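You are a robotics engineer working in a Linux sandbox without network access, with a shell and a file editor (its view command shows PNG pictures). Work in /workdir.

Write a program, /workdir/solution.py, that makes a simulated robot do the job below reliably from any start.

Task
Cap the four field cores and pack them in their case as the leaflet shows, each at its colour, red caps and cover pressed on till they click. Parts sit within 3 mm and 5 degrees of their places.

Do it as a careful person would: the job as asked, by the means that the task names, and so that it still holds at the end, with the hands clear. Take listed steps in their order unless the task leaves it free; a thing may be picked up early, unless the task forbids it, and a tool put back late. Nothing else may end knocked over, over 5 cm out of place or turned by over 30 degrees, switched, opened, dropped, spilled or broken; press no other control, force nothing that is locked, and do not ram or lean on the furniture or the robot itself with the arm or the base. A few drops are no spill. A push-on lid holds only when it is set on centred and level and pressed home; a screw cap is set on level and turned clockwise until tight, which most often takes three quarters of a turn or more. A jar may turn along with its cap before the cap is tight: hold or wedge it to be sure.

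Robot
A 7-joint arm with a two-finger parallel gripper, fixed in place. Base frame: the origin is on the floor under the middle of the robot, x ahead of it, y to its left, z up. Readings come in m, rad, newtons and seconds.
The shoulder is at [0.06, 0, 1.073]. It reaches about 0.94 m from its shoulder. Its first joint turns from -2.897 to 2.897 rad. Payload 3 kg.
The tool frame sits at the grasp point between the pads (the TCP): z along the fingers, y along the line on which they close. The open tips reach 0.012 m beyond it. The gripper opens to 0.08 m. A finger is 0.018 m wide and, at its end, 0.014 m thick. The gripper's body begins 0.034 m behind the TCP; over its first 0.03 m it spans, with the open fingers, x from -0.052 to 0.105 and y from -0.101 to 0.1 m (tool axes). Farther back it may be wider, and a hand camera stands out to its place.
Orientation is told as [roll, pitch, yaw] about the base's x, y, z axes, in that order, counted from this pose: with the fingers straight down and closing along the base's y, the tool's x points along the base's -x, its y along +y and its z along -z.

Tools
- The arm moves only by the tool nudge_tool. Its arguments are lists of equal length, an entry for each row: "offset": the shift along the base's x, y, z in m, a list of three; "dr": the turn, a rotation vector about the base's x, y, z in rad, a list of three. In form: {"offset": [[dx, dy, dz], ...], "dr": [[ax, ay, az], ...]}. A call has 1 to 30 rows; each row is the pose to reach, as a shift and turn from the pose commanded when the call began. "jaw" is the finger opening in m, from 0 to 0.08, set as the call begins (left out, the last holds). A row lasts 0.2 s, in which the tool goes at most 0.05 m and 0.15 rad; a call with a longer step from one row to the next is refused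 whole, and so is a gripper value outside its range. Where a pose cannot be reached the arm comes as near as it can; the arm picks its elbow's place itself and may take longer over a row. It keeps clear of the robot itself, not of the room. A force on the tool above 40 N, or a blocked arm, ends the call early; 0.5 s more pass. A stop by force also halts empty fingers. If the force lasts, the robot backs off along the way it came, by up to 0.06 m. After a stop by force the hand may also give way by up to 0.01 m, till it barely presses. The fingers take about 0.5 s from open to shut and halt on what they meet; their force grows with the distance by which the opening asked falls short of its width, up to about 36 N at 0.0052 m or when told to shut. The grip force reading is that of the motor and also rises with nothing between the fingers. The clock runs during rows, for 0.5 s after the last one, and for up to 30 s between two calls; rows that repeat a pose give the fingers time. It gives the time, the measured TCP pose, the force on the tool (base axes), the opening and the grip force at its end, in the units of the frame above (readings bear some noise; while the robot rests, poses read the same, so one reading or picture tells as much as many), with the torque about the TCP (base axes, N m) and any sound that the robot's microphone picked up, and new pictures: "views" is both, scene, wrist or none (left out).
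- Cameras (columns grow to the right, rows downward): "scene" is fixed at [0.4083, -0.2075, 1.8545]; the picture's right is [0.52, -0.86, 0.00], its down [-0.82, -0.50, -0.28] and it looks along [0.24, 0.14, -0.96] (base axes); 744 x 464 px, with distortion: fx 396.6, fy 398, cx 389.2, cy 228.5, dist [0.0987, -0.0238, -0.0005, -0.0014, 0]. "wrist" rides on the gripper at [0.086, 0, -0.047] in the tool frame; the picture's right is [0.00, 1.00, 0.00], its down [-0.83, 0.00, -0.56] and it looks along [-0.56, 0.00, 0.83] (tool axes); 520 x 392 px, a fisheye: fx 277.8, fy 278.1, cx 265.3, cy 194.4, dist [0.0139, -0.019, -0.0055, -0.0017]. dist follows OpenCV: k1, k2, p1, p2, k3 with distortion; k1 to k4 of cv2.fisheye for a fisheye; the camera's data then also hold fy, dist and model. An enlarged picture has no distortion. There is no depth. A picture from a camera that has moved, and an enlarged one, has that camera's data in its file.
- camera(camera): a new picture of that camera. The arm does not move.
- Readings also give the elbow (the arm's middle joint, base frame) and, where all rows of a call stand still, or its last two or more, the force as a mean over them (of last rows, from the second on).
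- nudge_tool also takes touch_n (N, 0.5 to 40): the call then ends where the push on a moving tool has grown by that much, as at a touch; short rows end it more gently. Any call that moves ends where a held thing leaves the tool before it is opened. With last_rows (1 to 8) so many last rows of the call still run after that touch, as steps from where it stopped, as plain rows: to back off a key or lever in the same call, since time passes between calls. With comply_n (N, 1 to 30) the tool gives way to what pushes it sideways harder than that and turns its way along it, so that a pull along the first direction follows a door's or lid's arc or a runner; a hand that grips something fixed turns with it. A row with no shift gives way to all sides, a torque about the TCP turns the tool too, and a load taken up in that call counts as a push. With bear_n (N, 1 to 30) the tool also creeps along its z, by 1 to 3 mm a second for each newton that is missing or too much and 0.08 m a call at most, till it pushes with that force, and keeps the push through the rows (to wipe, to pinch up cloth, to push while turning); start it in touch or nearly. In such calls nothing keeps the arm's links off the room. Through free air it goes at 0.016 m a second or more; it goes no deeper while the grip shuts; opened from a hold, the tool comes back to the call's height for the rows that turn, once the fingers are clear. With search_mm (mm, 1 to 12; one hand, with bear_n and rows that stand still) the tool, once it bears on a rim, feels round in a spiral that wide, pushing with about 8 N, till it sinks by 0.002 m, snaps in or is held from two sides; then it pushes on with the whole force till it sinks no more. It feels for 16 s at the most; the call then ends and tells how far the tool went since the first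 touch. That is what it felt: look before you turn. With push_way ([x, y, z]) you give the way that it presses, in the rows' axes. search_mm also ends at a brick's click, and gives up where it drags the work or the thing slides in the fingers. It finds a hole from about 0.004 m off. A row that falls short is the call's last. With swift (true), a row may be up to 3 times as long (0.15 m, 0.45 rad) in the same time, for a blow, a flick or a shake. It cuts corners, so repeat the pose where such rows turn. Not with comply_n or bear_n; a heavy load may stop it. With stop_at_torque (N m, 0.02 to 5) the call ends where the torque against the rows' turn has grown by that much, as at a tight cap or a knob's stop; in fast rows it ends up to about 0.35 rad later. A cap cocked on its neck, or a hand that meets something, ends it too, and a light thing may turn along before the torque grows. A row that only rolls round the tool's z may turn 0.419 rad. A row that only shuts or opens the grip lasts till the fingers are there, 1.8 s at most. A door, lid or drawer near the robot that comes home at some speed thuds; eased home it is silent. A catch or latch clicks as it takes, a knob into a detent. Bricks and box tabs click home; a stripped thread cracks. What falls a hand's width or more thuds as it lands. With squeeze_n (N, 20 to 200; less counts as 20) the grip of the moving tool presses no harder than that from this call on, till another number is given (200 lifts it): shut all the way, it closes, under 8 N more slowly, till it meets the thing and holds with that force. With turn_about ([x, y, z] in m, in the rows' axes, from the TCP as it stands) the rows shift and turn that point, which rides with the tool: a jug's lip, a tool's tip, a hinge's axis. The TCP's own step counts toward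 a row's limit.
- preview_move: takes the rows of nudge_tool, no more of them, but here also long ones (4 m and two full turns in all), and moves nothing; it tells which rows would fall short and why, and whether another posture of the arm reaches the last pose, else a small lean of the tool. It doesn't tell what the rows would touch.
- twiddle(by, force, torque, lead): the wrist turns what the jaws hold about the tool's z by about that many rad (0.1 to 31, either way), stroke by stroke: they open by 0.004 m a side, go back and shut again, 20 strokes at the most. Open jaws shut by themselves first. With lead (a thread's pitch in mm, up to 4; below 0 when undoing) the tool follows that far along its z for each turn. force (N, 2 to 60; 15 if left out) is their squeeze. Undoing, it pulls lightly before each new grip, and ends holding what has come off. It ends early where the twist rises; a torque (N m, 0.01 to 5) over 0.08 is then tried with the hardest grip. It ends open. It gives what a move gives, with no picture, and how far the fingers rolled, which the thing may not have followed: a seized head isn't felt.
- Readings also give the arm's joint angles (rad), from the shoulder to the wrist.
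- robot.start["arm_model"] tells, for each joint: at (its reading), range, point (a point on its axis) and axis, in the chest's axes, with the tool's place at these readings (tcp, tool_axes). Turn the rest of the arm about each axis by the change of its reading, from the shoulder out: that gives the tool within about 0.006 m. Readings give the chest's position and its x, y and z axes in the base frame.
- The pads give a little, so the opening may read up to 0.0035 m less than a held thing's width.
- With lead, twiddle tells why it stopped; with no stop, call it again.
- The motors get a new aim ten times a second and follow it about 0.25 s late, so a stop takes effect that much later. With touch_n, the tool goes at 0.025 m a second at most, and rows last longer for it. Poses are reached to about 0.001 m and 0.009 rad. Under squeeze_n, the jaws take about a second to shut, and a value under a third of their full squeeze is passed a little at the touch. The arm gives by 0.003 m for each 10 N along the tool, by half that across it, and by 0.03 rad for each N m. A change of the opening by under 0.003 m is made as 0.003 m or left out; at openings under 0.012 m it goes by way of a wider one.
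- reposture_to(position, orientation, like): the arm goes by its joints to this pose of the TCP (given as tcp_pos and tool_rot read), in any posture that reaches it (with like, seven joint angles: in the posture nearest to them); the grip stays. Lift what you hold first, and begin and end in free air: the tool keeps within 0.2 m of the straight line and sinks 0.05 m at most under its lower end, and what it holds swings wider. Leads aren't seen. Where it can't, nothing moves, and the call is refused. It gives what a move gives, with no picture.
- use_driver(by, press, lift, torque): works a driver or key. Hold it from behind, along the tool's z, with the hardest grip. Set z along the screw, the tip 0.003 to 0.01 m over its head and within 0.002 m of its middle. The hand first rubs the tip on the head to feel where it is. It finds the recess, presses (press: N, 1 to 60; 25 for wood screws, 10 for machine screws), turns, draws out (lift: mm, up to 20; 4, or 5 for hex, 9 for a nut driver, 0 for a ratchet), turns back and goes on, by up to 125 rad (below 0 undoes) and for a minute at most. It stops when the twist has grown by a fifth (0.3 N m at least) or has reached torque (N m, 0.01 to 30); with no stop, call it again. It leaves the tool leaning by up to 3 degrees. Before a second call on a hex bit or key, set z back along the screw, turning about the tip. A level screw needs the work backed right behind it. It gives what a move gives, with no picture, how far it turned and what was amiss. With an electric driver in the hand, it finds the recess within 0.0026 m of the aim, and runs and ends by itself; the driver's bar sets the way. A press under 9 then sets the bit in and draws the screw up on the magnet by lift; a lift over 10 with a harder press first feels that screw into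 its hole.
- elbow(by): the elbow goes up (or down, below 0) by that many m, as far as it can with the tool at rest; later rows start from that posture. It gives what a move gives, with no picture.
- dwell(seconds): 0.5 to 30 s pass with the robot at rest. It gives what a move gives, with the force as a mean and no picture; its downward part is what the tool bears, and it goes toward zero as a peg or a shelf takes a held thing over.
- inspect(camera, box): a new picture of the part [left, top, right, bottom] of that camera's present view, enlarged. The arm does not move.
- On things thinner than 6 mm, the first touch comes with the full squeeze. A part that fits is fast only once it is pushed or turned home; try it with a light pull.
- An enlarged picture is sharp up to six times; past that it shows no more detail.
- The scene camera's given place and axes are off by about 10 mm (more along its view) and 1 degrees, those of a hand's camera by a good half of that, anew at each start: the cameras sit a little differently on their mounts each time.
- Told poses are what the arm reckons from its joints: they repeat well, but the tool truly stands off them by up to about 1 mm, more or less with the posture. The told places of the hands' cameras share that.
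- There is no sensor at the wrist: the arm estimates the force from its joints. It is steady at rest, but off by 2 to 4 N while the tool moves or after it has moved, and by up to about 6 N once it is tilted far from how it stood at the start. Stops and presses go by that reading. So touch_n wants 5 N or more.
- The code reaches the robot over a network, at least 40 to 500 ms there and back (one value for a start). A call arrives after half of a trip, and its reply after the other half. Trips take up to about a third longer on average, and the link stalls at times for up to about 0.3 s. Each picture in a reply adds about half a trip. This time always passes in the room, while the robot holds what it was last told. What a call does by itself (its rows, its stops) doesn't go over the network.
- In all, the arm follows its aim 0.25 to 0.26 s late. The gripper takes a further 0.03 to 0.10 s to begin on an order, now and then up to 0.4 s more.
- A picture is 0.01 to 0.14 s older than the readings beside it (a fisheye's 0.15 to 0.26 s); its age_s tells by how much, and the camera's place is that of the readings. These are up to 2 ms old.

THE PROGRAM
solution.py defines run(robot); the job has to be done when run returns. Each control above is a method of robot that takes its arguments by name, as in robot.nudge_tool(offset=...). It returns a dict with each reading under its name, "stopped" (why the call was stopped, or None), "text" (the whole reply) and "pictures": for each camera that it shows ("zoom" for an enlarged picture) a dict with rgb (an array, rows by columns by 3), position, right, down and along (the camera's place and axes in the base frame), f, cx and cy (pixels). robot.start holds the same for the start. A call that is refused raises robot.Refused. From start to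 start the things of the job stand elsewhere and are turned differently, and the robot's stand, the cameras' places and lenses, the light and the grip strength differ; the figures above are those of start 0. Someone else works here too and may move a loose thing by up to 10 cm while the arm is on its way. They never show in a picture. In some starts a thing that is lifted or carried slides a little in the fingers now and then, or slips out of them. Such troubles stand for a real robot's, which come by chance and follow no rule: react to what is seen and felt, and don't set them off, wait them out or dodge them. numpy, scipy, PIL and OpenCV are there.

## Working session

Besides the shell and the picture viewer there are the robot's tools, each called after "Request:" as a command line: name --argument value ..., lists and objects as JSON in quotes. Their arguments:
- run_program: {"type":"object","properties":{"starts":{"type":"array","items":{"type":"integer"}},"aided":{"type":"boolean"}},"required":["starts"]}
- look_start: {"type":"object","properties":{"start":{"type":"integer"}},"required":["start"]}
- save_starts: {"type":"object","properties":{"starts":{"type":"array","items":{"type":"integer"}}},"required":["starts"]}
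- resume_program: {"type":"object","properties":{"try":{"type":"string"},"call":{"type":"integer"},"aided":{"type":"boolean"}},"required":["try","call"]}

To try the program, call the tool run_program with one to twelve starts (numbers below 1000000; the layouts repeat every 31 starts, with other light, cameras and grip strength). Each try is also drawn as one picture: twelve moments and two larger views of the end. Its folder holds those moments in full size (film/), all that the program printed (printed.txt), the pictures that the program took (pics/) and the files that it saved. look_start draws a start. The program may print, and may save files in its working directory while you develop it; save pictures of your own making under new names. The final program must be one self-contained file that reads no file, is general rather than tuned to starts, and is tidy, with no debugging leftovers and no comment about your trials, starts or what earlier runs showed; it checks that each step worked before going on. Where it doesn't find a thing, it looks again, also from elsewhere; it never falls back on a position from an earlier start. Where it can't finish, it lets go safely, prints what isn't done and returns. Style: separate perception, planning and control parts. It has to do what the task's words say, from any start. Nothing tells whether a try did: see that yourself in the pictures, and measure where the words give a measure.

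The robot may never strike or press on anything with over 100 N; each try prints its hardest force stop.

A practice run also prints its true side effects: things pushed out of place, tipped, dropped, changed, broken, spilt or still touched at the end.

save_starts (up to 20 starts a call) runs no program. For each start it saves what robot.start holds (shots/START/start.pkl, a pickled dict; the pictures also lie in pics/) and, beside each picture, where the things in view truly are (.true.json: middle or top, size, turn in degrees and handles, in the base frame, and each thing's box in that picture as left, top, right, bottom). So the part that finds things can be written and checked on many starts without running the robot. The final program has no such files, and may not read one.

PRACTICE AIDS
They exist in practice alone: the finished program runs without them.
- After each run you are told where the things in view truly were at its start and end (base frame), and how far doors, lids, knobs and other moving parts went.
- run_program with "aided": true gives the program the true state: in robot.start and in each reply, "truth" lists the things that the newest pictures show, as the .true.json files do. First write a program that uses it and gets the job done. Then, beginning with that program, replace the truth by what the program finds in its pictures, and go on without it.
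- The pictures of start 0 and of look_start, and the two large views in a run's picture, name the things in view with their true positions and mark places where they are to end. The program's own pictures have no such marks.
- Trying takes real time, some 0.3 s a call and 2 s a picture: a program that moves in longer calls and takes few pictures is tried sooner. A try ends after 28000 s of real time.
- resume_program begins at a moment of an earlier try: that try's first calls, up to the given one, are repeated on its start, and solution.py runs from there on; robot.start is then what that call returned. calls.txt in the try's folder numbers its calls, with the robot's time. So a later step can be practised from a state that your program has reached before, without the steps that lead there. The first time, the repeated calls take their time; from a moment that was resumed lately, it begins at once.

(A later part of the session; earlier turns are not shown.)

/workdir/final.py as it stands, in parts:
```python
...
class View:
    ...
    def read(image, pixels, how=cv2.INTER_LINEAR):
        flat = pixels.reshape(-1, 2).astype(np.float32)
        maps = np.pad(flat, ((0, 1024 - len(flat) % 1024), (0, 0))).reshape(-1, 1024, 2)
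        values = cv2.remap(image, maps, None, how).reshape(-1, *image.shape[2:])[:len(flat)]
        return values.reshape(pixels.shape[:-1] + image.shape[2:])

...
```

```bash
cd /workdir && cat src/m_arm.py
```

```text
# ======================================================================================
# Control
# ======================================================================================

class Arm:
    """Moves the hand, takes its pictures and keeps its last readings. Rows count from the
    commanded stance, the aim, which is steadier than the measured one."""
    ASTRAY = np.array([0.0015] * 3 + [0.012] * 3)
    ELBOW_PLAY = 0.45   # of the third joint
    GIVE = 0.00035      # by how much the arm yields to each newton along the tool

    def __init__(self, robot):
        self.robot = robot
        self.mount = np.zeros(6)
        self.snaps = 0
        self.take_readings(robot.start, 0.0)
        self.aim = self.stance

    def take_readings(self, reply, near_yaw):
        roll, pitch, yaw = reply["tool_rot"]
        self.hand = Pose(np.array(reply["tcp_pos"], float),
                         turn(yaw * Z) @ turn(pitch * Y) @ turn(roll * X) @ DOWN)
        self.stance = stance_of(self.hand, near_yaw)
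        self.told = dict(position=list(reply["tcp_pos"]), orientation=[roll, pitch, yaw])
        self.joints = list(reply["joint angles"])
        self.width = reply["width"]
        self.force = np.array(reply.get("mean force") or reply["wrist_force"], float)
        self.listen(reply)

    def listen(self, reply):
        self.snaps += any(word in str(reply.get("heard")) for word in ("snap", "click"))

    def send(self, stances, **options):
        """One call through these stances. True if the hand got through them all."""
        hands, start = hand_pose(np.asarray(stances)), hand_pose(self.aim)
        reply = self.robot.nudge_tool(
            offset=(hands.p - start.p).tolist(),
            dr=[turn_vector(axes @ start.axes.T).tolist() for axes in hands.axes], **options)
        self.take_readings(reply, (self.aim[5] + stances[-1][5]) / 2)
        miss = self.stance - stances[-1]
        self.aim = stances[-1] + miss * np.where(abs(miss) > self.ASTRAY, 1, 0.15)
        fell_short = "out of reach" in reply["text"] and (abs(miss) > 4 * self.ASTRAY).any()
        return not reply["stopped"] and not fell_short

    def go(self, goal, step=0.045, **options):
        """Go straight to a stance, easing in and out. True unless something stopped the hand."""
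        change = goal - self.aim
        rows = int(np.ceil(1.5 * max(np.linalg.norm(change[:3]) / step,
                                     (abs(change[5]) + np.hypot(*change[3:5])) / 0.14, 0.1)))
        t = np.minimum(np.arange(1, rows + 2) / rows, 1)
        way = self.aim + (t * t * (3 - 2 * t))[:, None] * change
        size = 30 if abs(change[5]) < 2.7 else 20
        return all(self.send(part, **options) for part in np.array_split(way, -(-len(way) // size)))

    def straighten(self):
        """Bring the elbow back over the line to the hand, once it has wandered to the side.
        Close in, where raising it does not do that, the arm takes a new posture."""
        with contextlib.suppress(self.robot.Refused):
            if abs(self.joints[2]) > self.ELBOW_PLAY:
                self.take_readings(self.robot.elbow(by=0.2), self.aim[5])
            if abs(self.joints[2]) > self.ELBOW_PLAY:
                bearing, (_, shoulder, _, elbow, _, wrist, _) = bearing_of(self.aim), self.joints
                like = np.array([bearing, shoulder, 0, elbow, 0, wrist, bearing - self.aim[5]])
                reply = self.robot.reposture_to(**self.told, like=like.tolist())
                self.aim = self.stance
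                self.take_readings(reply, self.aim[5])

    def rise(self, height, step=0.025, **options):
        return self.go(shifted(self.aim, height * Z), step, **options)

    def feel_toward(self, goal, step, force):
        """Go slowly to a stance. True if the hand got there without a touch."""
        rows = int(np.ceil(np.linalg.norm((goal - self.aim)[:3]) / step)) + 1
        way = np.linspace(self.aim, goal, rows + 1)[1:]
        return all(self.send(part, touch_n=force) for part in np.array_split(way, -(-rows // 30)))

    def set_jaw(self, jaw, **options):
        self.send([self.aim] * 4, jaw=float(jaw), **options)

    def bear(self, force, rows, **options):
        """Press straight down with a force."""
        self.send([self.aim] * rows, bear_n=force, push_way=[0, 0, -1], **options)

    def ease_off(self):
        """Rise till the hand barely presses."""
        if self.force[2] > 4:
            self.rise(self.GIVE * self.force[2])

    def look(self, window=None):
        """A picture from the hand camera, whole or a window enlarged, with the hand masked."""
        if window is None:
            reply = self.robot.camera(camera="wrist")
        else:
            reply = self.robot.inspect(camera="wrist", box=list(window))
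        self.listen(reply)
        view = View(reply["pictures"]["wrist" if window is None else "zoom"], self.mount)
        view.clear = view.without([box(self.hand, np.subtract(low, 0.001), np.add(high, 0.001))
                                   for low, high in (*finger_boxes(self.width), HAND_BOXES[0])])
        return view
```

```bash
cd /workdir && cat src/p_job.py
```

```text
# ======================================================================================
# The job
# ======================================================================================

NEAR_WINDOW, WIDE_WINDOW = (115, 90, 415, 390), (100, 35, 430, 365)
HOVER = 0.022       # height of a part over its rim while it is measured
SHORTFALL = {FOOT: 0.002, CORE: 0.002, CAP: 0.0027, COVER: 0.004}    # more means it is on its rim
ATTEMPTS = 12


class Packer:
    """Joins perception, planning and control into the steps of the leaflet."""

    def __init__(self, robot):
        self.arm = Arm(robot)
        self.scene = None
        self.kind = None        # the sort of the part in the hand
        self.held = None        # and its pose in the tool frame
        self.direct = False     # whether it can go to its seat as it is held
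        self.rest = None        # how it is to be set down, if it had fallen
        self.snaps = 0          # clicks that had been heard when it was taken
        self.fallen = None      # a part that is astray, as it was last known
        self.surveys = 0
        self.attempts = ATTEMPTS
        self.doubts = []        # what could not be made sure of
        self.unread = []        # the wells whose labels did not show at the last check

    # Getting to know the table

    def search_case(self):
        arm = self.arm
        arm.rise(max(1.12 - arm.stance[2], 0))
        for stance in search_stances(arm.stance):
            arm.go(stance)
            case = find_case(arm.look())
            if case:
                arm.go(survey_stances(case, 0)[1])
                view = arm.look()
                case = find_case(view)
            if case:
                return case, view
        raise Stuck("the case is nowhere to be seen")

    def set_up(self):
        """Find the case, learn how the camera sits on the hand, and find the parts."""
        arm = self.arm
        for _ in range(3):
            case, first = self.search_case()
            views = [first]
            for stance in (*survey_stances(case, 0)[::2], *calibration_stances(case)):
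                arm.go(stance)
                views.append(arm.look())
            try:
                fit = calibrate(views, case)
                break
            except Setback as setback:
                print(f"Looking again: {setback}.")
        else:
            raise Stuck("the case could not be measured")
        note("calibrated", fit.pose.p, fit.pose.yaw, fit.mount, fit.support) #D
        arm.mount = fit.mount
        self.scene = Scene(fit.pose, *read_case(views, fit.pose))
        for view in views:
            self.scene.update(view)

    def held_bodies(self):
        return bodies_of(self.kind, self.arm.hand @ self.held) if self.kind else []

    def observe(self, stance, but=None):
        self.travel(stance)
        self.arm.straighten()
        view = self.arm.look()
        view.clear = view.without(self.held_bodies())
        self.scene.update(view, but)
        return view

    def find_case_again(self):
        scene = self.scene
        for turn_number in range(3):
            view = self.observe(survey_stances(scene.case, turn_number)[1])
            case = find_case(view, [scene.case.p[2]], scene.stacks)
            if case:
                scene.case, scene.case_lost = Pose.level([*case.p[:2], scene.case.p[2]], case.yaw), False
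                scene.update(view)
                return
        raise Setback("the case is not to be seen")

    def survey(self):
        self.surveys += 1
        for stance in survey_stances(self.scene.case, self.surveys):
            self.observe(stance)

    # Moving

    def holds(self):
        return abs(self.arm.width - 2 * self.kind.radius) < 0.0045

    def check_grip(self):
        if self.kind and not self.holds():
            self.fallen, self.kind = Part(self.kind, self.arm.hand @ self.held), None
            self.arm.set_jaw(JAW_OPEN)
            raise Setback(f"a {self.fallen.kind.name} slipped out of the fingers")

    def travel(self, goal):
        arm = self.arm
        for corner in plan_route(self.scene, arm.aim, goal, self.kind, self.held):
            if (abs(corner - arm.aim) > arm.ASTRAY).any():
                arrived = arm.go(corner, step=0.035 if self.kind else 0.045)
                self.check_grip()
                if not arrived:
                    raise Setback("the hand was stopped on its way")

    # Taking a part

    def choose(self, kind, well):
        """The part for a place: the nearest cap, or the core of the well's colour, once its
        label has been found."""
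        scene = self.scene
        for look, askew in enumerate((0, 0, 0.3, -0.4, 1.3, 2.6, 3.9, 5.2)):
            parts = sorted((part for part in scene.of_kind(kind) if part.misses < 2),
                           key=lambda part: range_of(part.pose.p))
            if kind is CORE:
                parts = [part for band in (scene.tags[well], None) for part in parts
                         if part.side.band(scene.grey) == band]
            if not parts:
                self.survey()
                continue
            if kind is not CORE:
                return parts[0]
            side = parts[0].side
            note("label", parts[0].pose.p, side.band(scene.grey), side.likeliest_label(), side.label_grain) #D
            if side.label_grain < 0.0015 + 0.0003 * look and side.band(scene.grey) is not None:
                return parts[0]
            self.observe(plan_side_view(scene, parts[0].pose.p, side.likeliest_label() + askew))
        self.fallen = Part(kind, scene.case)
        raise Setback(f"no fitting {kind.name} is to be seen")

    def grasp_for(self, part, seat):
        if part.kind is CORE and not part.fallen:
            part.pose = Pose.level(part.pose.p, part.side.likeliest_label() + np.pi / 2)
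        return plan_grasp(self.scene, part, seat, self.arm.stance[5])

    def approach(self, part, seat):
        """Come over a part, look at it once more, and give the grasp."""
        kind = part.kind
        height = 0.085 if kind is COVER else 2 * kind.half - kind.grip + 0.065
        self.observe(within_reach(shifted(self.grasp_for(part, seat).stance, height * Z), 0.003))
        if part.misses or part not in self.scene.loose:
            part.misses = 2
            raise Setback(f"a {kind.name} is not where it was")
        grasp = self.grasp_for(part, seat)
        if grasp.room < -0.002:
            raise Setback(f"there is no room to take a {kind.name}")
        over = shifted(grasp.stance, height * Z)
        if np.linalg.norm(over - self.arm.stance) > 0.02:
            self.travel(over)
        return grasp

    def make_room(self, part):
        """If a loose thing keeps the hand from a part, set that thing aside."""
        if self.grasp_for(part, None).room < TIGHT:
            other, keep_out = find_blocker(self.scene, part, self.arm.stance[5])
            if other:
                self.take(other, self.approach(other, None))
                self.park(keep_out)

    def take(self, part, grasp):
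        arm, kind = self.arm, part.kind
        arm.go(shifted(grasp.stance, 0.032 * Z), jaw=opening(kind, 0.008 if grasp.direct else 0.011))
        view = arm.look(NEAR_WINDOW)
        pose = measure_loose(view, part, view.hiders(self.scene.bodies(part), part.pose.p))
        if pose is None:
            self.scene.loose.remove(part)
            arm.rise(0.04, jaw=JAW_OPEN)
            raise Setback(f"a {kind.name} has moved")
        goal, part.pose = shifted(grasp.stance, pose.p - part.pose.p), pose
        if not arm.feel_toward(goal, 0.004, 7) and arm.stance[2] > goal[2] + 0.003:
            arm.rise(0.06, jaw=JAW_OPEN)
            raise Setback(f"the fingers met something over a {kind.name}")
        self.close_on(kind, pose)
        self.direct = grasp.direct
        self.scene.loose.remove(part)

    def close_on(self, kind, pose):
        arm = self.arm
        arm.set_jaw(0, squeeze_n=kind.squeeze)
        self.kind, self.held, self.rest = kind, arm.hand.inverse() @ pose, None
        self.snaps = arm.snaps
        note("took", self.held.p, arm.width) #D
        self.held.p[1] = 0
        if not self.holds():
            self.let_go()
            raise Setback(f"the fingers missed a {kind.name}")

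    def let_go(self):
        self.arm.ease_off()
        self.arm.set_jaw(opening(self.kind, 0.004))
        self.kind = None
        self.arm.rise(0.035)
        self.arm.rise(0.03, jaw=JAW_OPEN)
        self.snaps = self.arm.snaps

    def set_down(self, height):
        """Lower the held part by feel, at most by this height, and let it go."""
        arm, kind = self.arm, self.kind
        arm.feel_toward(shifted(arm.aim, -height * Z), 0.002, 5)
        self.check_grip()
        pose = arm.hand @ self.held
        self.let_go()
        if self.rest:
            self.fallen = Part(kind, pose)
        else:
            self.scene.stand(kind, pose)

    def park(self, keep_out=()):
        """Set the held part down on a free spot."""
        stance = plan_parking(self.scene, self.kind, self.held, self.arm.stance, self.rest, keep_out)
        height = 0.09 if self.scene.case_lost else 0.014
        self.travel(shifted(stance, height * Z))
        self.set_down(height + 0.002)

    def grip_seated(self, part, askew=0.0):
        """Take hold of a part that is in the case."""
        arm, kind, pose = self.arm, part.kind, self.scene.case @ part.pose
        stance = stance_at_seat(self.scene, kind, pose, askew)
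        self.travel(shifted(stance, 0.06 * Z))
        arm.go(shifted(stance, 0.03 * Z), jaw=opening(kind, 0.007))
        arm.feel_toward(shifted(stance, (kind is FOOT) * 0.003 * Z), 0.003, 7)
        self.close_on(kind, pose)

    # Recovering a fallen part

    def look_round(self, kind, point, bearings, height):
        """Pictures of a spot from several sides, with the known parts of one sort masked."""
        scene, views = self.scene, []
        for bearing in bearings:
            with contextlib.suppress(Setback):
                views.append(self.observe(plan_side_view(scene, point, bearing, height), but=kind))
        known = [part.pose for part in scene.of_kind(kind) if not part.misses]
        known += [scene.case @ part.pose for part in scene.seated if part.kind is kind]
        for view in views:
            view.clear = view.without([body for pose in known for body in bodies_of(kind, pose)])
        return views

    def locate(self, kind, pose):
        """The pose of a part that fell from a pose, or None. The search widens; what it finds
        far off is looked at again from near by."""
        scene = self.scene
        for distance in (0.05, 0.12, 0.05, 0.25, 0.05):
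            point = np.array([*pose.p[:2], scene.table + kind.half])
            self.surveys += 1
            views = self.look_round(kind, point, self.surveys + np.array([0, 2.1, 4.2]), 0.13 + distance)
            found = find_fallen(views, kind, pose, distance, scene) if len(views) > 1 else None
            if found and distance == 0.05 and np.linalg.norm((found.p - point)[:2]) < 0.1:
                return found if kind is COVER else self.which_way_up(kind, found, views)
            pose = found or pose
        return None

    def which_way_up(self, kind, pose, views):
        lean = np.arctan2(pose.axes[1, 2], pose.axes[0, 2])
        for askew in (0, np.pi, 0.6, -0.6):
            if abs(sum(upright_votes(views, kind, pose))) < 1:
                views += self.look_round(kind, pose.p, [lean + askew], 0.15)
        return turned_over(pose) if sum(upright_votes(views, kind, pose)) < 0 else pose

    def recover(self, well):
        """Find the fallen part. Unless it stands on the table or fell home, pick it up."""
        scene, kind = self.scene, self.fallen.kind
        scene.loose = [part for part in scene.loose if not part.fallen]
        pose = self.locate(kind, self.fallen.pose)
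        self.fallen = None
        if pose is None or self.fell_home(kind, pose, well):
            return
        if pose.tilt < 0.09 and pose.p[2] < scene.table + kind.half + 0.003:
            return scene.stand(kind, pose)
        self.fallen = Part(kind, pose, fallen=True)
        scene.loose.append(self.fallen)
        self.pick_up(self.fallen)

    def fell_home(self, kind, pose, well):
        """Whether a fallen part sits as it should: a foot cap in any well, others after a click."""
        scene, place = self.scene, self.scene.case.into(pose.p)
        if kind is FOOT:
            well = int(abs(WELLS - place[0]).argmin())
        elif self.arm.snaps == self.snaps:
            return False
        if scene.at(kind, well) or pose.tilt > 0.2 or np.linalg.norm(place - home_of(kind, well)) > 0.005:
            return False
        yaw = pose.yaw - scene.case.yaw
        self.travel(shifted(stance_at_seat(scene, kind, scene.seat(kind, well)), 0.065 * Z))
        return self.sits_well(Part(kind, Pose.level(home_of(kind, well), yaw), well=well))

    def pick_up(self, part):
        """Take a fallen part, coming in along the fingers."""
        arm, kind = self.arm, part.kind
        self.make_room(part)
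        grasp = self.grasp_for(part, None)
        if grasp.room < -0.001:
            raise Setback(f"there is no room to pick up a {kind.name}")
        self.travel(backed_off(grasp.stance))
        arm.set_jaw(opening(kind, 0.008))
        if not arm.feel_toward(grasp.stance, 0.004, 7) and np.linalg.norm((arm.stance - grasp.stance)[:3]) > 0.004:
            arm.go(backed_off(grasp.stance), step=0.02)
            raise Setback(f"the fingers met something beside a {kind.name}")
        self.close_on(kind, part.pose)
        self.scene.loose.remove(part)
        self.direct, self.rest, self.fallen = grasp.direct, grasp.rest, None

    # Seating a part

    def align(self, well, yaw):
        """Measure the held part and the case in one picture till the part hangs just over its
        seat. Gives the seat."""
        arm, scene, kind = self.arm, self.scene, self.kind
        for _ in range(5):
            view = arm.look(NEAR_WINDOW)
            pose = measure_held(view, kind, arm.hand @ self.held, arm.hand)
            if pose is None or pose.tilt > 0.3:
                raise Setback(f"a {kind.name} sits badly in the fingers")
            self.held = arm.hand.inverse() @ pose
            seat = scene.sight_seat(view, kind, well, yaw, self.held_bodies())
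            if seat is None:
                scene.case_lost = True
                raise Setback("the case is not where it was")
            over = shifted(stance_for(self.held, seat, arm.stance[5]), (kind.rim - kind.seat + HOVER) * Z)
            change = over - arm.stance
            note("align", change) #D
            if np.linalg.norm(change[:3]) < 0.004 and np.linalg.norm(change[3:]) < 0.05:
                return seat
            arm.go(over, step=0.015)
            self.check_grip()
        raise Setback(f"a {kind.name} does not keep still in the fingers")

    def insert(self, seat, searching):
        """Lower the held part into its seat. False if it stays on the rim."""
        arm, kind = self.arm, self.kind
        home = stance_for(self.held, seat, arm.stance[5])
        arm.go(shifted(home, (kind.rim - kind.seat + 0.005) * Z), step=0.01)
        self.check_grip()
        lowest = max(home[2] - 0.001, self.scene.case.p[2] + FINGER_TIP + 0.0018)
        arm.feel_toward(shifted(home, (lowest - home[2]) * Z), 0.0015, 12)
        note("touch", (arm.stance - home), arm.force) #D
        self.check_grip()
        if searching and arm.stance[2] > lowest + SHORTFALL[kind]:
            arm.bear(10, 5, search_mm=3)
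            note("search", (arm.stance - home), arm.force) #D
            self.check_grip()
        return arm.stance[2] < lowest + SHORTFALL[kind]

    def press(self):
        """Press the held part till it has clicked."""
        arm = self.arm
        for force in (24, 29):
            arm.bear(force, 8)
            note("press", arm.stance, arm.force, arm.snaps - self.snaps) #D
            arm.ease_off()
            if arm.snaps > self.snaps:
                return True
        return False

    def sits_well(self, part):
        """Look at a part in its seat, if need be from two more sides, and note it as seated if it
        shows there."""
        arm, scene = self.arm, self.scene
        scene.seated.append(part)
        for askew in (0, 0.8, -1.6):
            if askew:
                self.travel(within_reach(arm.aim + askew * np.eye(6)[5]))
            view = arm.look(WIDE_WINDOW)
            if scene.sight_seated(view, part, scene.follow_case(view) or scene.case):
                return True
        scene.seated.remove(part)
        return False

    def seat(self, well):
        arm, scene, kind = self.arm, self.scene, self.kind
        self.direct = False
        stance = plan_seating(scene, kind, self.held, scene.seat(kind, well))
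        yaw = (hand_pose(stance) @ self.held).yaw - scene.case.yaw
        over = shifted(stance, (kind.rim - kind.seat + HOVER) * Z)
        self.travel(shifted(over, (kind is COVER) * (CAP.rim + 0.015 - HOVER) * Z))
        for attempt in range(4):
            if self.insert(self.align(well, yaw), attempt > 1) and (not kind.snaps or self.press()):
                break
            arm.rise(over[2] - arm.stance[2], step=0.01)
            self.check_grip()
        else:
            raise Setback(f"a {kind.name} does not go home")
        self.let_go()
        part = Part(kind, Pose.level(home_of(kind, well), yaw), well=well)
        if self.sits_well(part):
            return
        if kind.snaps:
            scene.seated.append(part)
            self.doubts.append(f"a {kind.name} clicked but does not show in its place")
        else:
            self.grip_seated(part)
            self.direct = True
            raise Setback(f"a {kind.name} does not sit well")

    # The steps of the job

    def install(self, kind, well):
        """Fetch a part and put it in its place."""
        while not self.scene.at(kind, well):
            if self.kind and not self.direct:
                self.park()
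            if self.scene.case_lost:
                self.find_case_again()
            if self.fallen:
                self.spend_attempt(f"a {self.fallen.kind.name} is astray")
                self.recover(well)
                continue
            if not self.kind:
                part = self.choose(kind, well)
                self.make_room(part)
                self.take(part, self.approach(part, self.scene.seat(kind, well)))
            if self.direct:
                self.seat(well)
            else:
                self.spend_attempt(f"a {kind.name} has to be taken anew")

    def face_labels(self):
        """Turn each core whose label does not face the front, by its red cap if that is on."""
        scene, errors = self.scene, {}
        for askew in (0, 0.5, -0.5):
            if len(errors) < len(WELLS):
                if scene.case_lost:
                    self.find_case_again()
                views = [self.observe(stance) for stance in label_stances(scene.case, askew)]
                errors = {**scene.label_errors(views), **errors}
        self.unread = [well for well in range(len(WELLS)) if well not in errors]
        wrong = {well: error for well, error in errors.items() if abs(error) > LABEL_PLAY}
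        for well, angle in wrong.items():
            self.grip_seated(scene.at(CAP, well) or scene.at(CORE, well), angle / 2)
            self.arm.go(self.arm.aim - angle * np.eye(6)[5])
            self.let_go()
        if wrong:
            raise Setback("a label did not face the front")

    def measure_case(self):
        """Measure the case with the hand turned as it will be when it brings the cover."""
        scene = self.scene
        self.travel(shifted(stance_at_seat(scene, COVER, scene.seat(COVER, None)), 0.06 * Z))
        if not scene.follow_case(self.arm.look()):
            self.find_case_again()
            raise Setback("the case is not where it was")

    def spend_attempt(self, reason):
        note("SETBACK", reason) #D
        self.attempts -= 1
        if not self.attempts:
            raise Stuck(reason)

    def persist(self, step, *arguments):
        """Do a step, again and again if it meets with setbacks."""
        self.attempts = ATTEMPTS
        while True:
            try:
                return step(*arguments)
            except Setback as setback:
                self.spend_attempt(setback)
                print(f"Trying again: {setback}.")

    def steps(self):
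        """The steps of the job, each with its name."""
        def row(kind):
            return [(f"{kind.name} {well + 1}", self.install, kind, well) for well in (3, 2, 1, 0)]

        return [*row(FOOT), *row(CORE), ("label check", self.face_labels),
                *row(CAP), ("last label check", self.face_labels),
                ("case check", self.measure_case), ("cover", self.install, COVER, None)]

    def withdraw(self):
        """Let go safely of whatever is held, and take the hand clear."""
        for release in (self.park, lambda: self.set_down(self.arm.stance[2] - self.scene.table)):
            if self.kind:
                with contextlib.suppress(Setback, self.arm.robot.Refused):
                    release()
        self.arm.rise(max(1.0 - self.arm.stance[2], 0))

    def report(self):
        unread = [f"the label of core {well + 1} does not show" for well in self.unread]
        return " ".join(["The case is packed.", *[f"But {doubt}." for doubt in self.doubts + unread]])


def run(robot):
    packer = Packer(robot)
    steps = packer.steps()
    try:
        packer.set_up()
        while steps:
            packer.persist(*steps[0][1:])
            steps.pop(0)
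        print(packer.report())
    except Exception as reason:     # whatever it is, the hand has to let go safely
        note(__import__("traceback").format_exc()) #D
        print(f"Stopped: {reason}. Not done: {', '.join(step[0] for step in steps)}.")
    packer.withdraw()
```

```bash
cd /workdir && awk 'length>105 {print FILENAME": "FNR": "length": "$0}' src/*.py | grep -v '#D$'; cat > dev/lint.py <<'EOF'
import ast,re,sys,collections
src=open('/workdir/final.py').read()
t=ast.parse(src)
names=collections.Counter(n.id for n in ast.walk(t) if isinstance(n,ast.Name) and isinstance(n.ctx,ast.Load))
attrs=collections.Counter(n.attr for n in ast.walk(t) if isinstance(n,ast.Attribute) and isinstance(n.ctx,ast.Load))
for n in t.body:
    if isinstance(n,(ast.Import,ast.ImportFrom)):
        for a in n.names:
            if not names[a.asname or a.name]: print('unused import',a.name)
    if isinstance(n,ast.Assign):
        for x in ast.walk(n):
            if isinstance(x,ast.Name) and isinstance(x.ctx,ast.Store) and not names[x.id]: print('unused const',x.id)
    if isinstance(n,(ast.FunctionDef,ast.ClassDef)) and not names[n.name]: print('unused def',n.name)
    if isinstance(n,ast.ClassDef):
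        for m in n.body:
            if isinstance(m,ast.FunctionDef) and not attrs[m.name] and not m.name.startswith('__'): print('unused method',n.name,m.name)
            if isinstance(m,ast.AnnAssign) and not attrs[m.target.id]: print('unused field',n.name,m.target.id)
for n in ast.walk(t):
    if isinstance(n,ast.Attribute) and isinstance(n.ctx,ast.Store) and not attrs[n.attr]: print('unread attr',n.attr,n.lineno)
    if isinstance(n,ast.FunctionDef):
        loads={x.id for x in ast.walk(n) if isinstance(x,ast.Name) and isinstance(x.ctx,ast.Load)}
        for x in ast.walk(n):
            if isinstance(x,ast.Name) and isinstance(x.ctx,ast.Store) and x.id not in loads and x.id!='_': print('unused local',n.name,x.id)
        for a in n.args.args:
            if a.arg not in loads and a.arg!='self': print('unused arg',n.name,a.arg)
import builtins
defined={x.id for x in ast.walk(t) if isinstance(x,ast.Name) and isinstance(x.ctx,ast.Store)}|{x.name for x in ast.walk(t) if isinstance(x,(ast.FunctionDef,ast.ClassDef))}|{x.arg for x in ast.walk(t) if isinstance(x,ast.arg)}|{(a.asname or a.name) for x in ast.walk(t) if isinstance(x,(ast.Import,ast.ImportFrom)) for a in x.names}|{x.name for x in ast.walk(t) if isinstance(x,ast.ExceptHandler)}
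for k in names:
    if k not in defined and not hasattr(builtins,k): print('undefined',k)
for i,l in enumerate(src.split('\n'),1):
    if re.search(r'note\(|#D|truth|open\(|pickle|\s+$',l): print('leftover',i,l)
L=src.split('\n')
for i,l in enumerate(L):
    if (l.startswith('def ') or l.startswith('class ') or l.startswith('@')) and not L[i-1].startswith('@'):
        if not (L[i-1]=='' and (L[i-2]=='' or L[i-2].startswith('# ==='))): print('blank lines',i+1,l)
    if l.startswith('# ====') and not L[i-1].startswith('#') and not (L[i-1]=='' and L[i-2]==''): print('blank before header',i+1)
EOF
python dev/lint.py; cat dev/ed.py
```

```text
src/b_view.py: 21: 108:             self.clear[np.hypot(columns - self.centre[0], rows - self.centre[1]) > 1.08 * self.focal[0]] = 0
src/b_view.py: 334: 106:         off = np.concatenate([off.p, turn_vector(off.axes), [0], np.zeros(6) if mount is None else mount])
src/c_case.py: 49: 134:     return Pose.level(best.pose.p, best.pose.yaw) if best.support > 0.6 and best.count > (150 if stacks(best.pose) else 250) else None
src/c_case.py: 63: 106:         return np.concatenate([(pose.out(marks) - true.out(marks)).ravel() for pose in seen] + [0.05 * x])
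src/c_case.py: 90: 109:     tags = np.array([chroma_at(grid(x + spread(0.016, 0.004), [np.mean(TAG_Y)], [BASE_TOP])) for x in WELLS])
src/d_parts.py: 32: 111:     layer, radius = {FOOT: ("light", FOOT.radius), CAP: ("unred", CAP.radius), CORE: ("blue", CORE_BORE)}[kind]
src/d_parts.py: 88: 106:     fit = fit_edges([view], leaflet_shape, pose, (0.02, 0.02, 0, 0, 0, 0.1), (0.012, 0.008, 0.005, 0.003))
src/d_parts.py: 150: 109:         votes = np.bincount(np.linalg.norm(columns[:, None] - BANDS, axis=2).argmin(1), minlength=len(BANDS))
src/d_parts.py: 207: 111:         return [body for part in self.seated for body in bodies_of(part.kind, (case or self.case) @ part.pose)]
src/d_parts.py: 258: 106:         if pose is None or np.linalg.norm((case.into(pose.p) - home_of(part.kind, part.well))[:2]) > PLAY:
src/d_parts.py: 281: 119:         scores = [contrast([view], shape_of(CAP), (self.case @ part.pose).moved(np.zeros((1, 6))), 0.003, full=0.04)[0]
src/d_parts.py: 309: 108:                 bodies += [body for part in self.of_kind(kind) if not part.misses for body in part.bodies()]
src/d_parts.py: 316: 109:             return [pose for pose in (confirm(view, kind, pose, bodies, self.grey) for pose in free) if pose]
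src/d_parts.py: 361: 112:     twist = Pose.level(np.zeros(3), (kind is not COVER) * (pose.inverse() @ hand @ Pose(np.zeros(3), DOWN)).yaw)
src/d_parts.py: 365: 112:         slides = start.moved(grid(spread(0.016, 0.002), [0], spread(0.016, 0.002), [0], spread(0.4, 0.08), [0]))
src/e_fallen.py: 26: 107:     heights = table - (poses.axes[:, 2] @ skin.T).min(1) + np.maximum(dice.uniform(-0.05, 0.075, count), 0)
src/g_stance.py: 63: 108:         inner = np.arccos(np.minimum((span ** 2 + FOREARM ** 2 - UPPER_ARM ** 2) / (2 * span * FOREARM), 1))
src/h_plan.py: 79: 106:     return part.pose.yaw + (np.array([0, np.pi]) if part.kind is COVER else spread(np.pi, np.pi / 36)[1:])
src/h_plan.py: 107: 119:     lean = pitch[:, None] * np.sign(along) * ahead + strain[:, None] * across * aside * (0.1 if kind is FOOT else 0.05)
src/h_plan.py: 109: 114:     stances = with_yaw_in_range(np.column_stack([(part.pose.p - short) * (X + Y), np.cross(lean, Z)[:, :2], yaw]))
src/h_plan.py: 158: 106:                 yield hand, Pose(drop * Z) @ rest, (0.6 * (abs(ahead) + back) + 0.003 * abs(np.sin(pitch))
src/h_plan.py: 159: 111:                                                     + 0.015 * tilt + 0.3 * drop - np.clip(spare, 0.006, 0.012))
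src/h_plan.py: 169: 111:         fitting = (hands.axes[:, 2, 2] < -0.45) & (abs(hands.axes[:, 2, 1]) < (0.8 if kind is COVER else 0.25))
src/h_plan.py: 176: 112:     rooms = np.min([room(way, points, bodies, scene.table, 0.012) for way in (stances, backed_off(stances))], 0)
src/h_plan.py: 191: 108:     free = np.min([wrist[:, 2] - scene.table - 0.03, *[body.distance(wrist) for body in scene.bodies()]], 0)
src/h_plan.py: 216: 115:     return stances, room(shifted(stances, 0.004 * Z), hand_skin(opening(kind, 0.004)), scene.bodies(), scene.table)
src/h_plan.py: 223: 106:     return best_of(stances, np.minimum(rooms, 0.008), seating_cost(scene, stances), f"seat a {kind.name}")
src/h_plan.py: 241: 110:     skin = np.concatenate([body.skin(0.025) for body in bodies_of(kind, Pose.level(kind.half * Z, pose.yaw))])
src/h_plan.py: 242: 108:     free = np.min([body.distance(spots[:, None] + skin).min(1) for body in (*scene.bodies(), *keep_out)], 0)
src/h_plan.py: 252: 106:             cost = 0.01 * wrist_of(stances)[1] * lean_of(stances) + 0.003 * abs(stances[:, 5] - stance[5])
src/h_plan.py: 259: 106:     around, askew, height = grid(spread(0.9, 0.15), spread(0.6, 0.2), height + np.array([0, 0.04, 0.1])).T
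src/h_plan.py: 262: 120:     stances = with_yaw_in_range(make_stance(camera - CAMERA_AT @ np.swapaxes(turn(yaw[:, None] * Z) @ DOWN, 1, 2), yaw))
src/h_plan.py: 264: 106:     return best_of(stances, room(stances, hand_skin(JAW_OPEN), scene.bodies(), scene.table), cost, "look")
src/h_plan.py: 270: 117:     return [within_reach(viewing_stance(case.out([x, y + shift, 0]), case.yaw + np.pi / 2 + yaw + askew, 0.43, 0.27))
src/h_plan.py: 290: 106:     return [within_reach(viewing_stance(case.out([x, y, 0]), case.yaw + np.pi / 2 + yaw, distance, pitch))
src/h_plan.py: 312: 113:         column, row = np.moveaxis(np.round(((1 - t) * ways[:, None] + t * ways - low) / step).astype(int), -1, 0)
src/h_plan.py: 336: 115:         way = np.concatenate([np.linspace(p, q, 2 + int(np.linalg.norm((q - p) * (1, 1, 1, 0.1, 0.1, 0.1)) / 0.02))
src/p_job.py: 287: 106:         if scene.at(kind, well) or pose.tilt > 0.2 or np.linalg.norm(place - home_of(kind, well)) > 0.005:
src/p_job.py: 302: 115:         if not arm.feel_toward(grasp.stance, 0.004, 7) and np.linalg.norm((arm.stance - grasp.stance)[:3]) > 0.004:
src/p_job.py: 325: 106:             over = shifted(stance_for(self.held, seat, arm.stance[5]), (kind.rim - kind.seat + HOVER) * Z)
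unused const WELL_DEPTH
unused const YELLOW
unused const GREEN
unused const BLUE
unused def run
unread attr size 261
blank before header 20
blank before header 1080
def sub(p,pairs):
    p='/workdir/'+p; s=open(p).read()
    for a,b in pairs:
        assert a in s,(p,a)
        s=s.replace(a,b,1)
    open(p,'w').write(s)
def between(p,a,b,new):
    p='/workdir/'+p; s=open(p).read(); i=s.index(a); j=s.index(b,i) if b else len(s)
    open(p,'w').write(s[:i]+new+s[j:])
```

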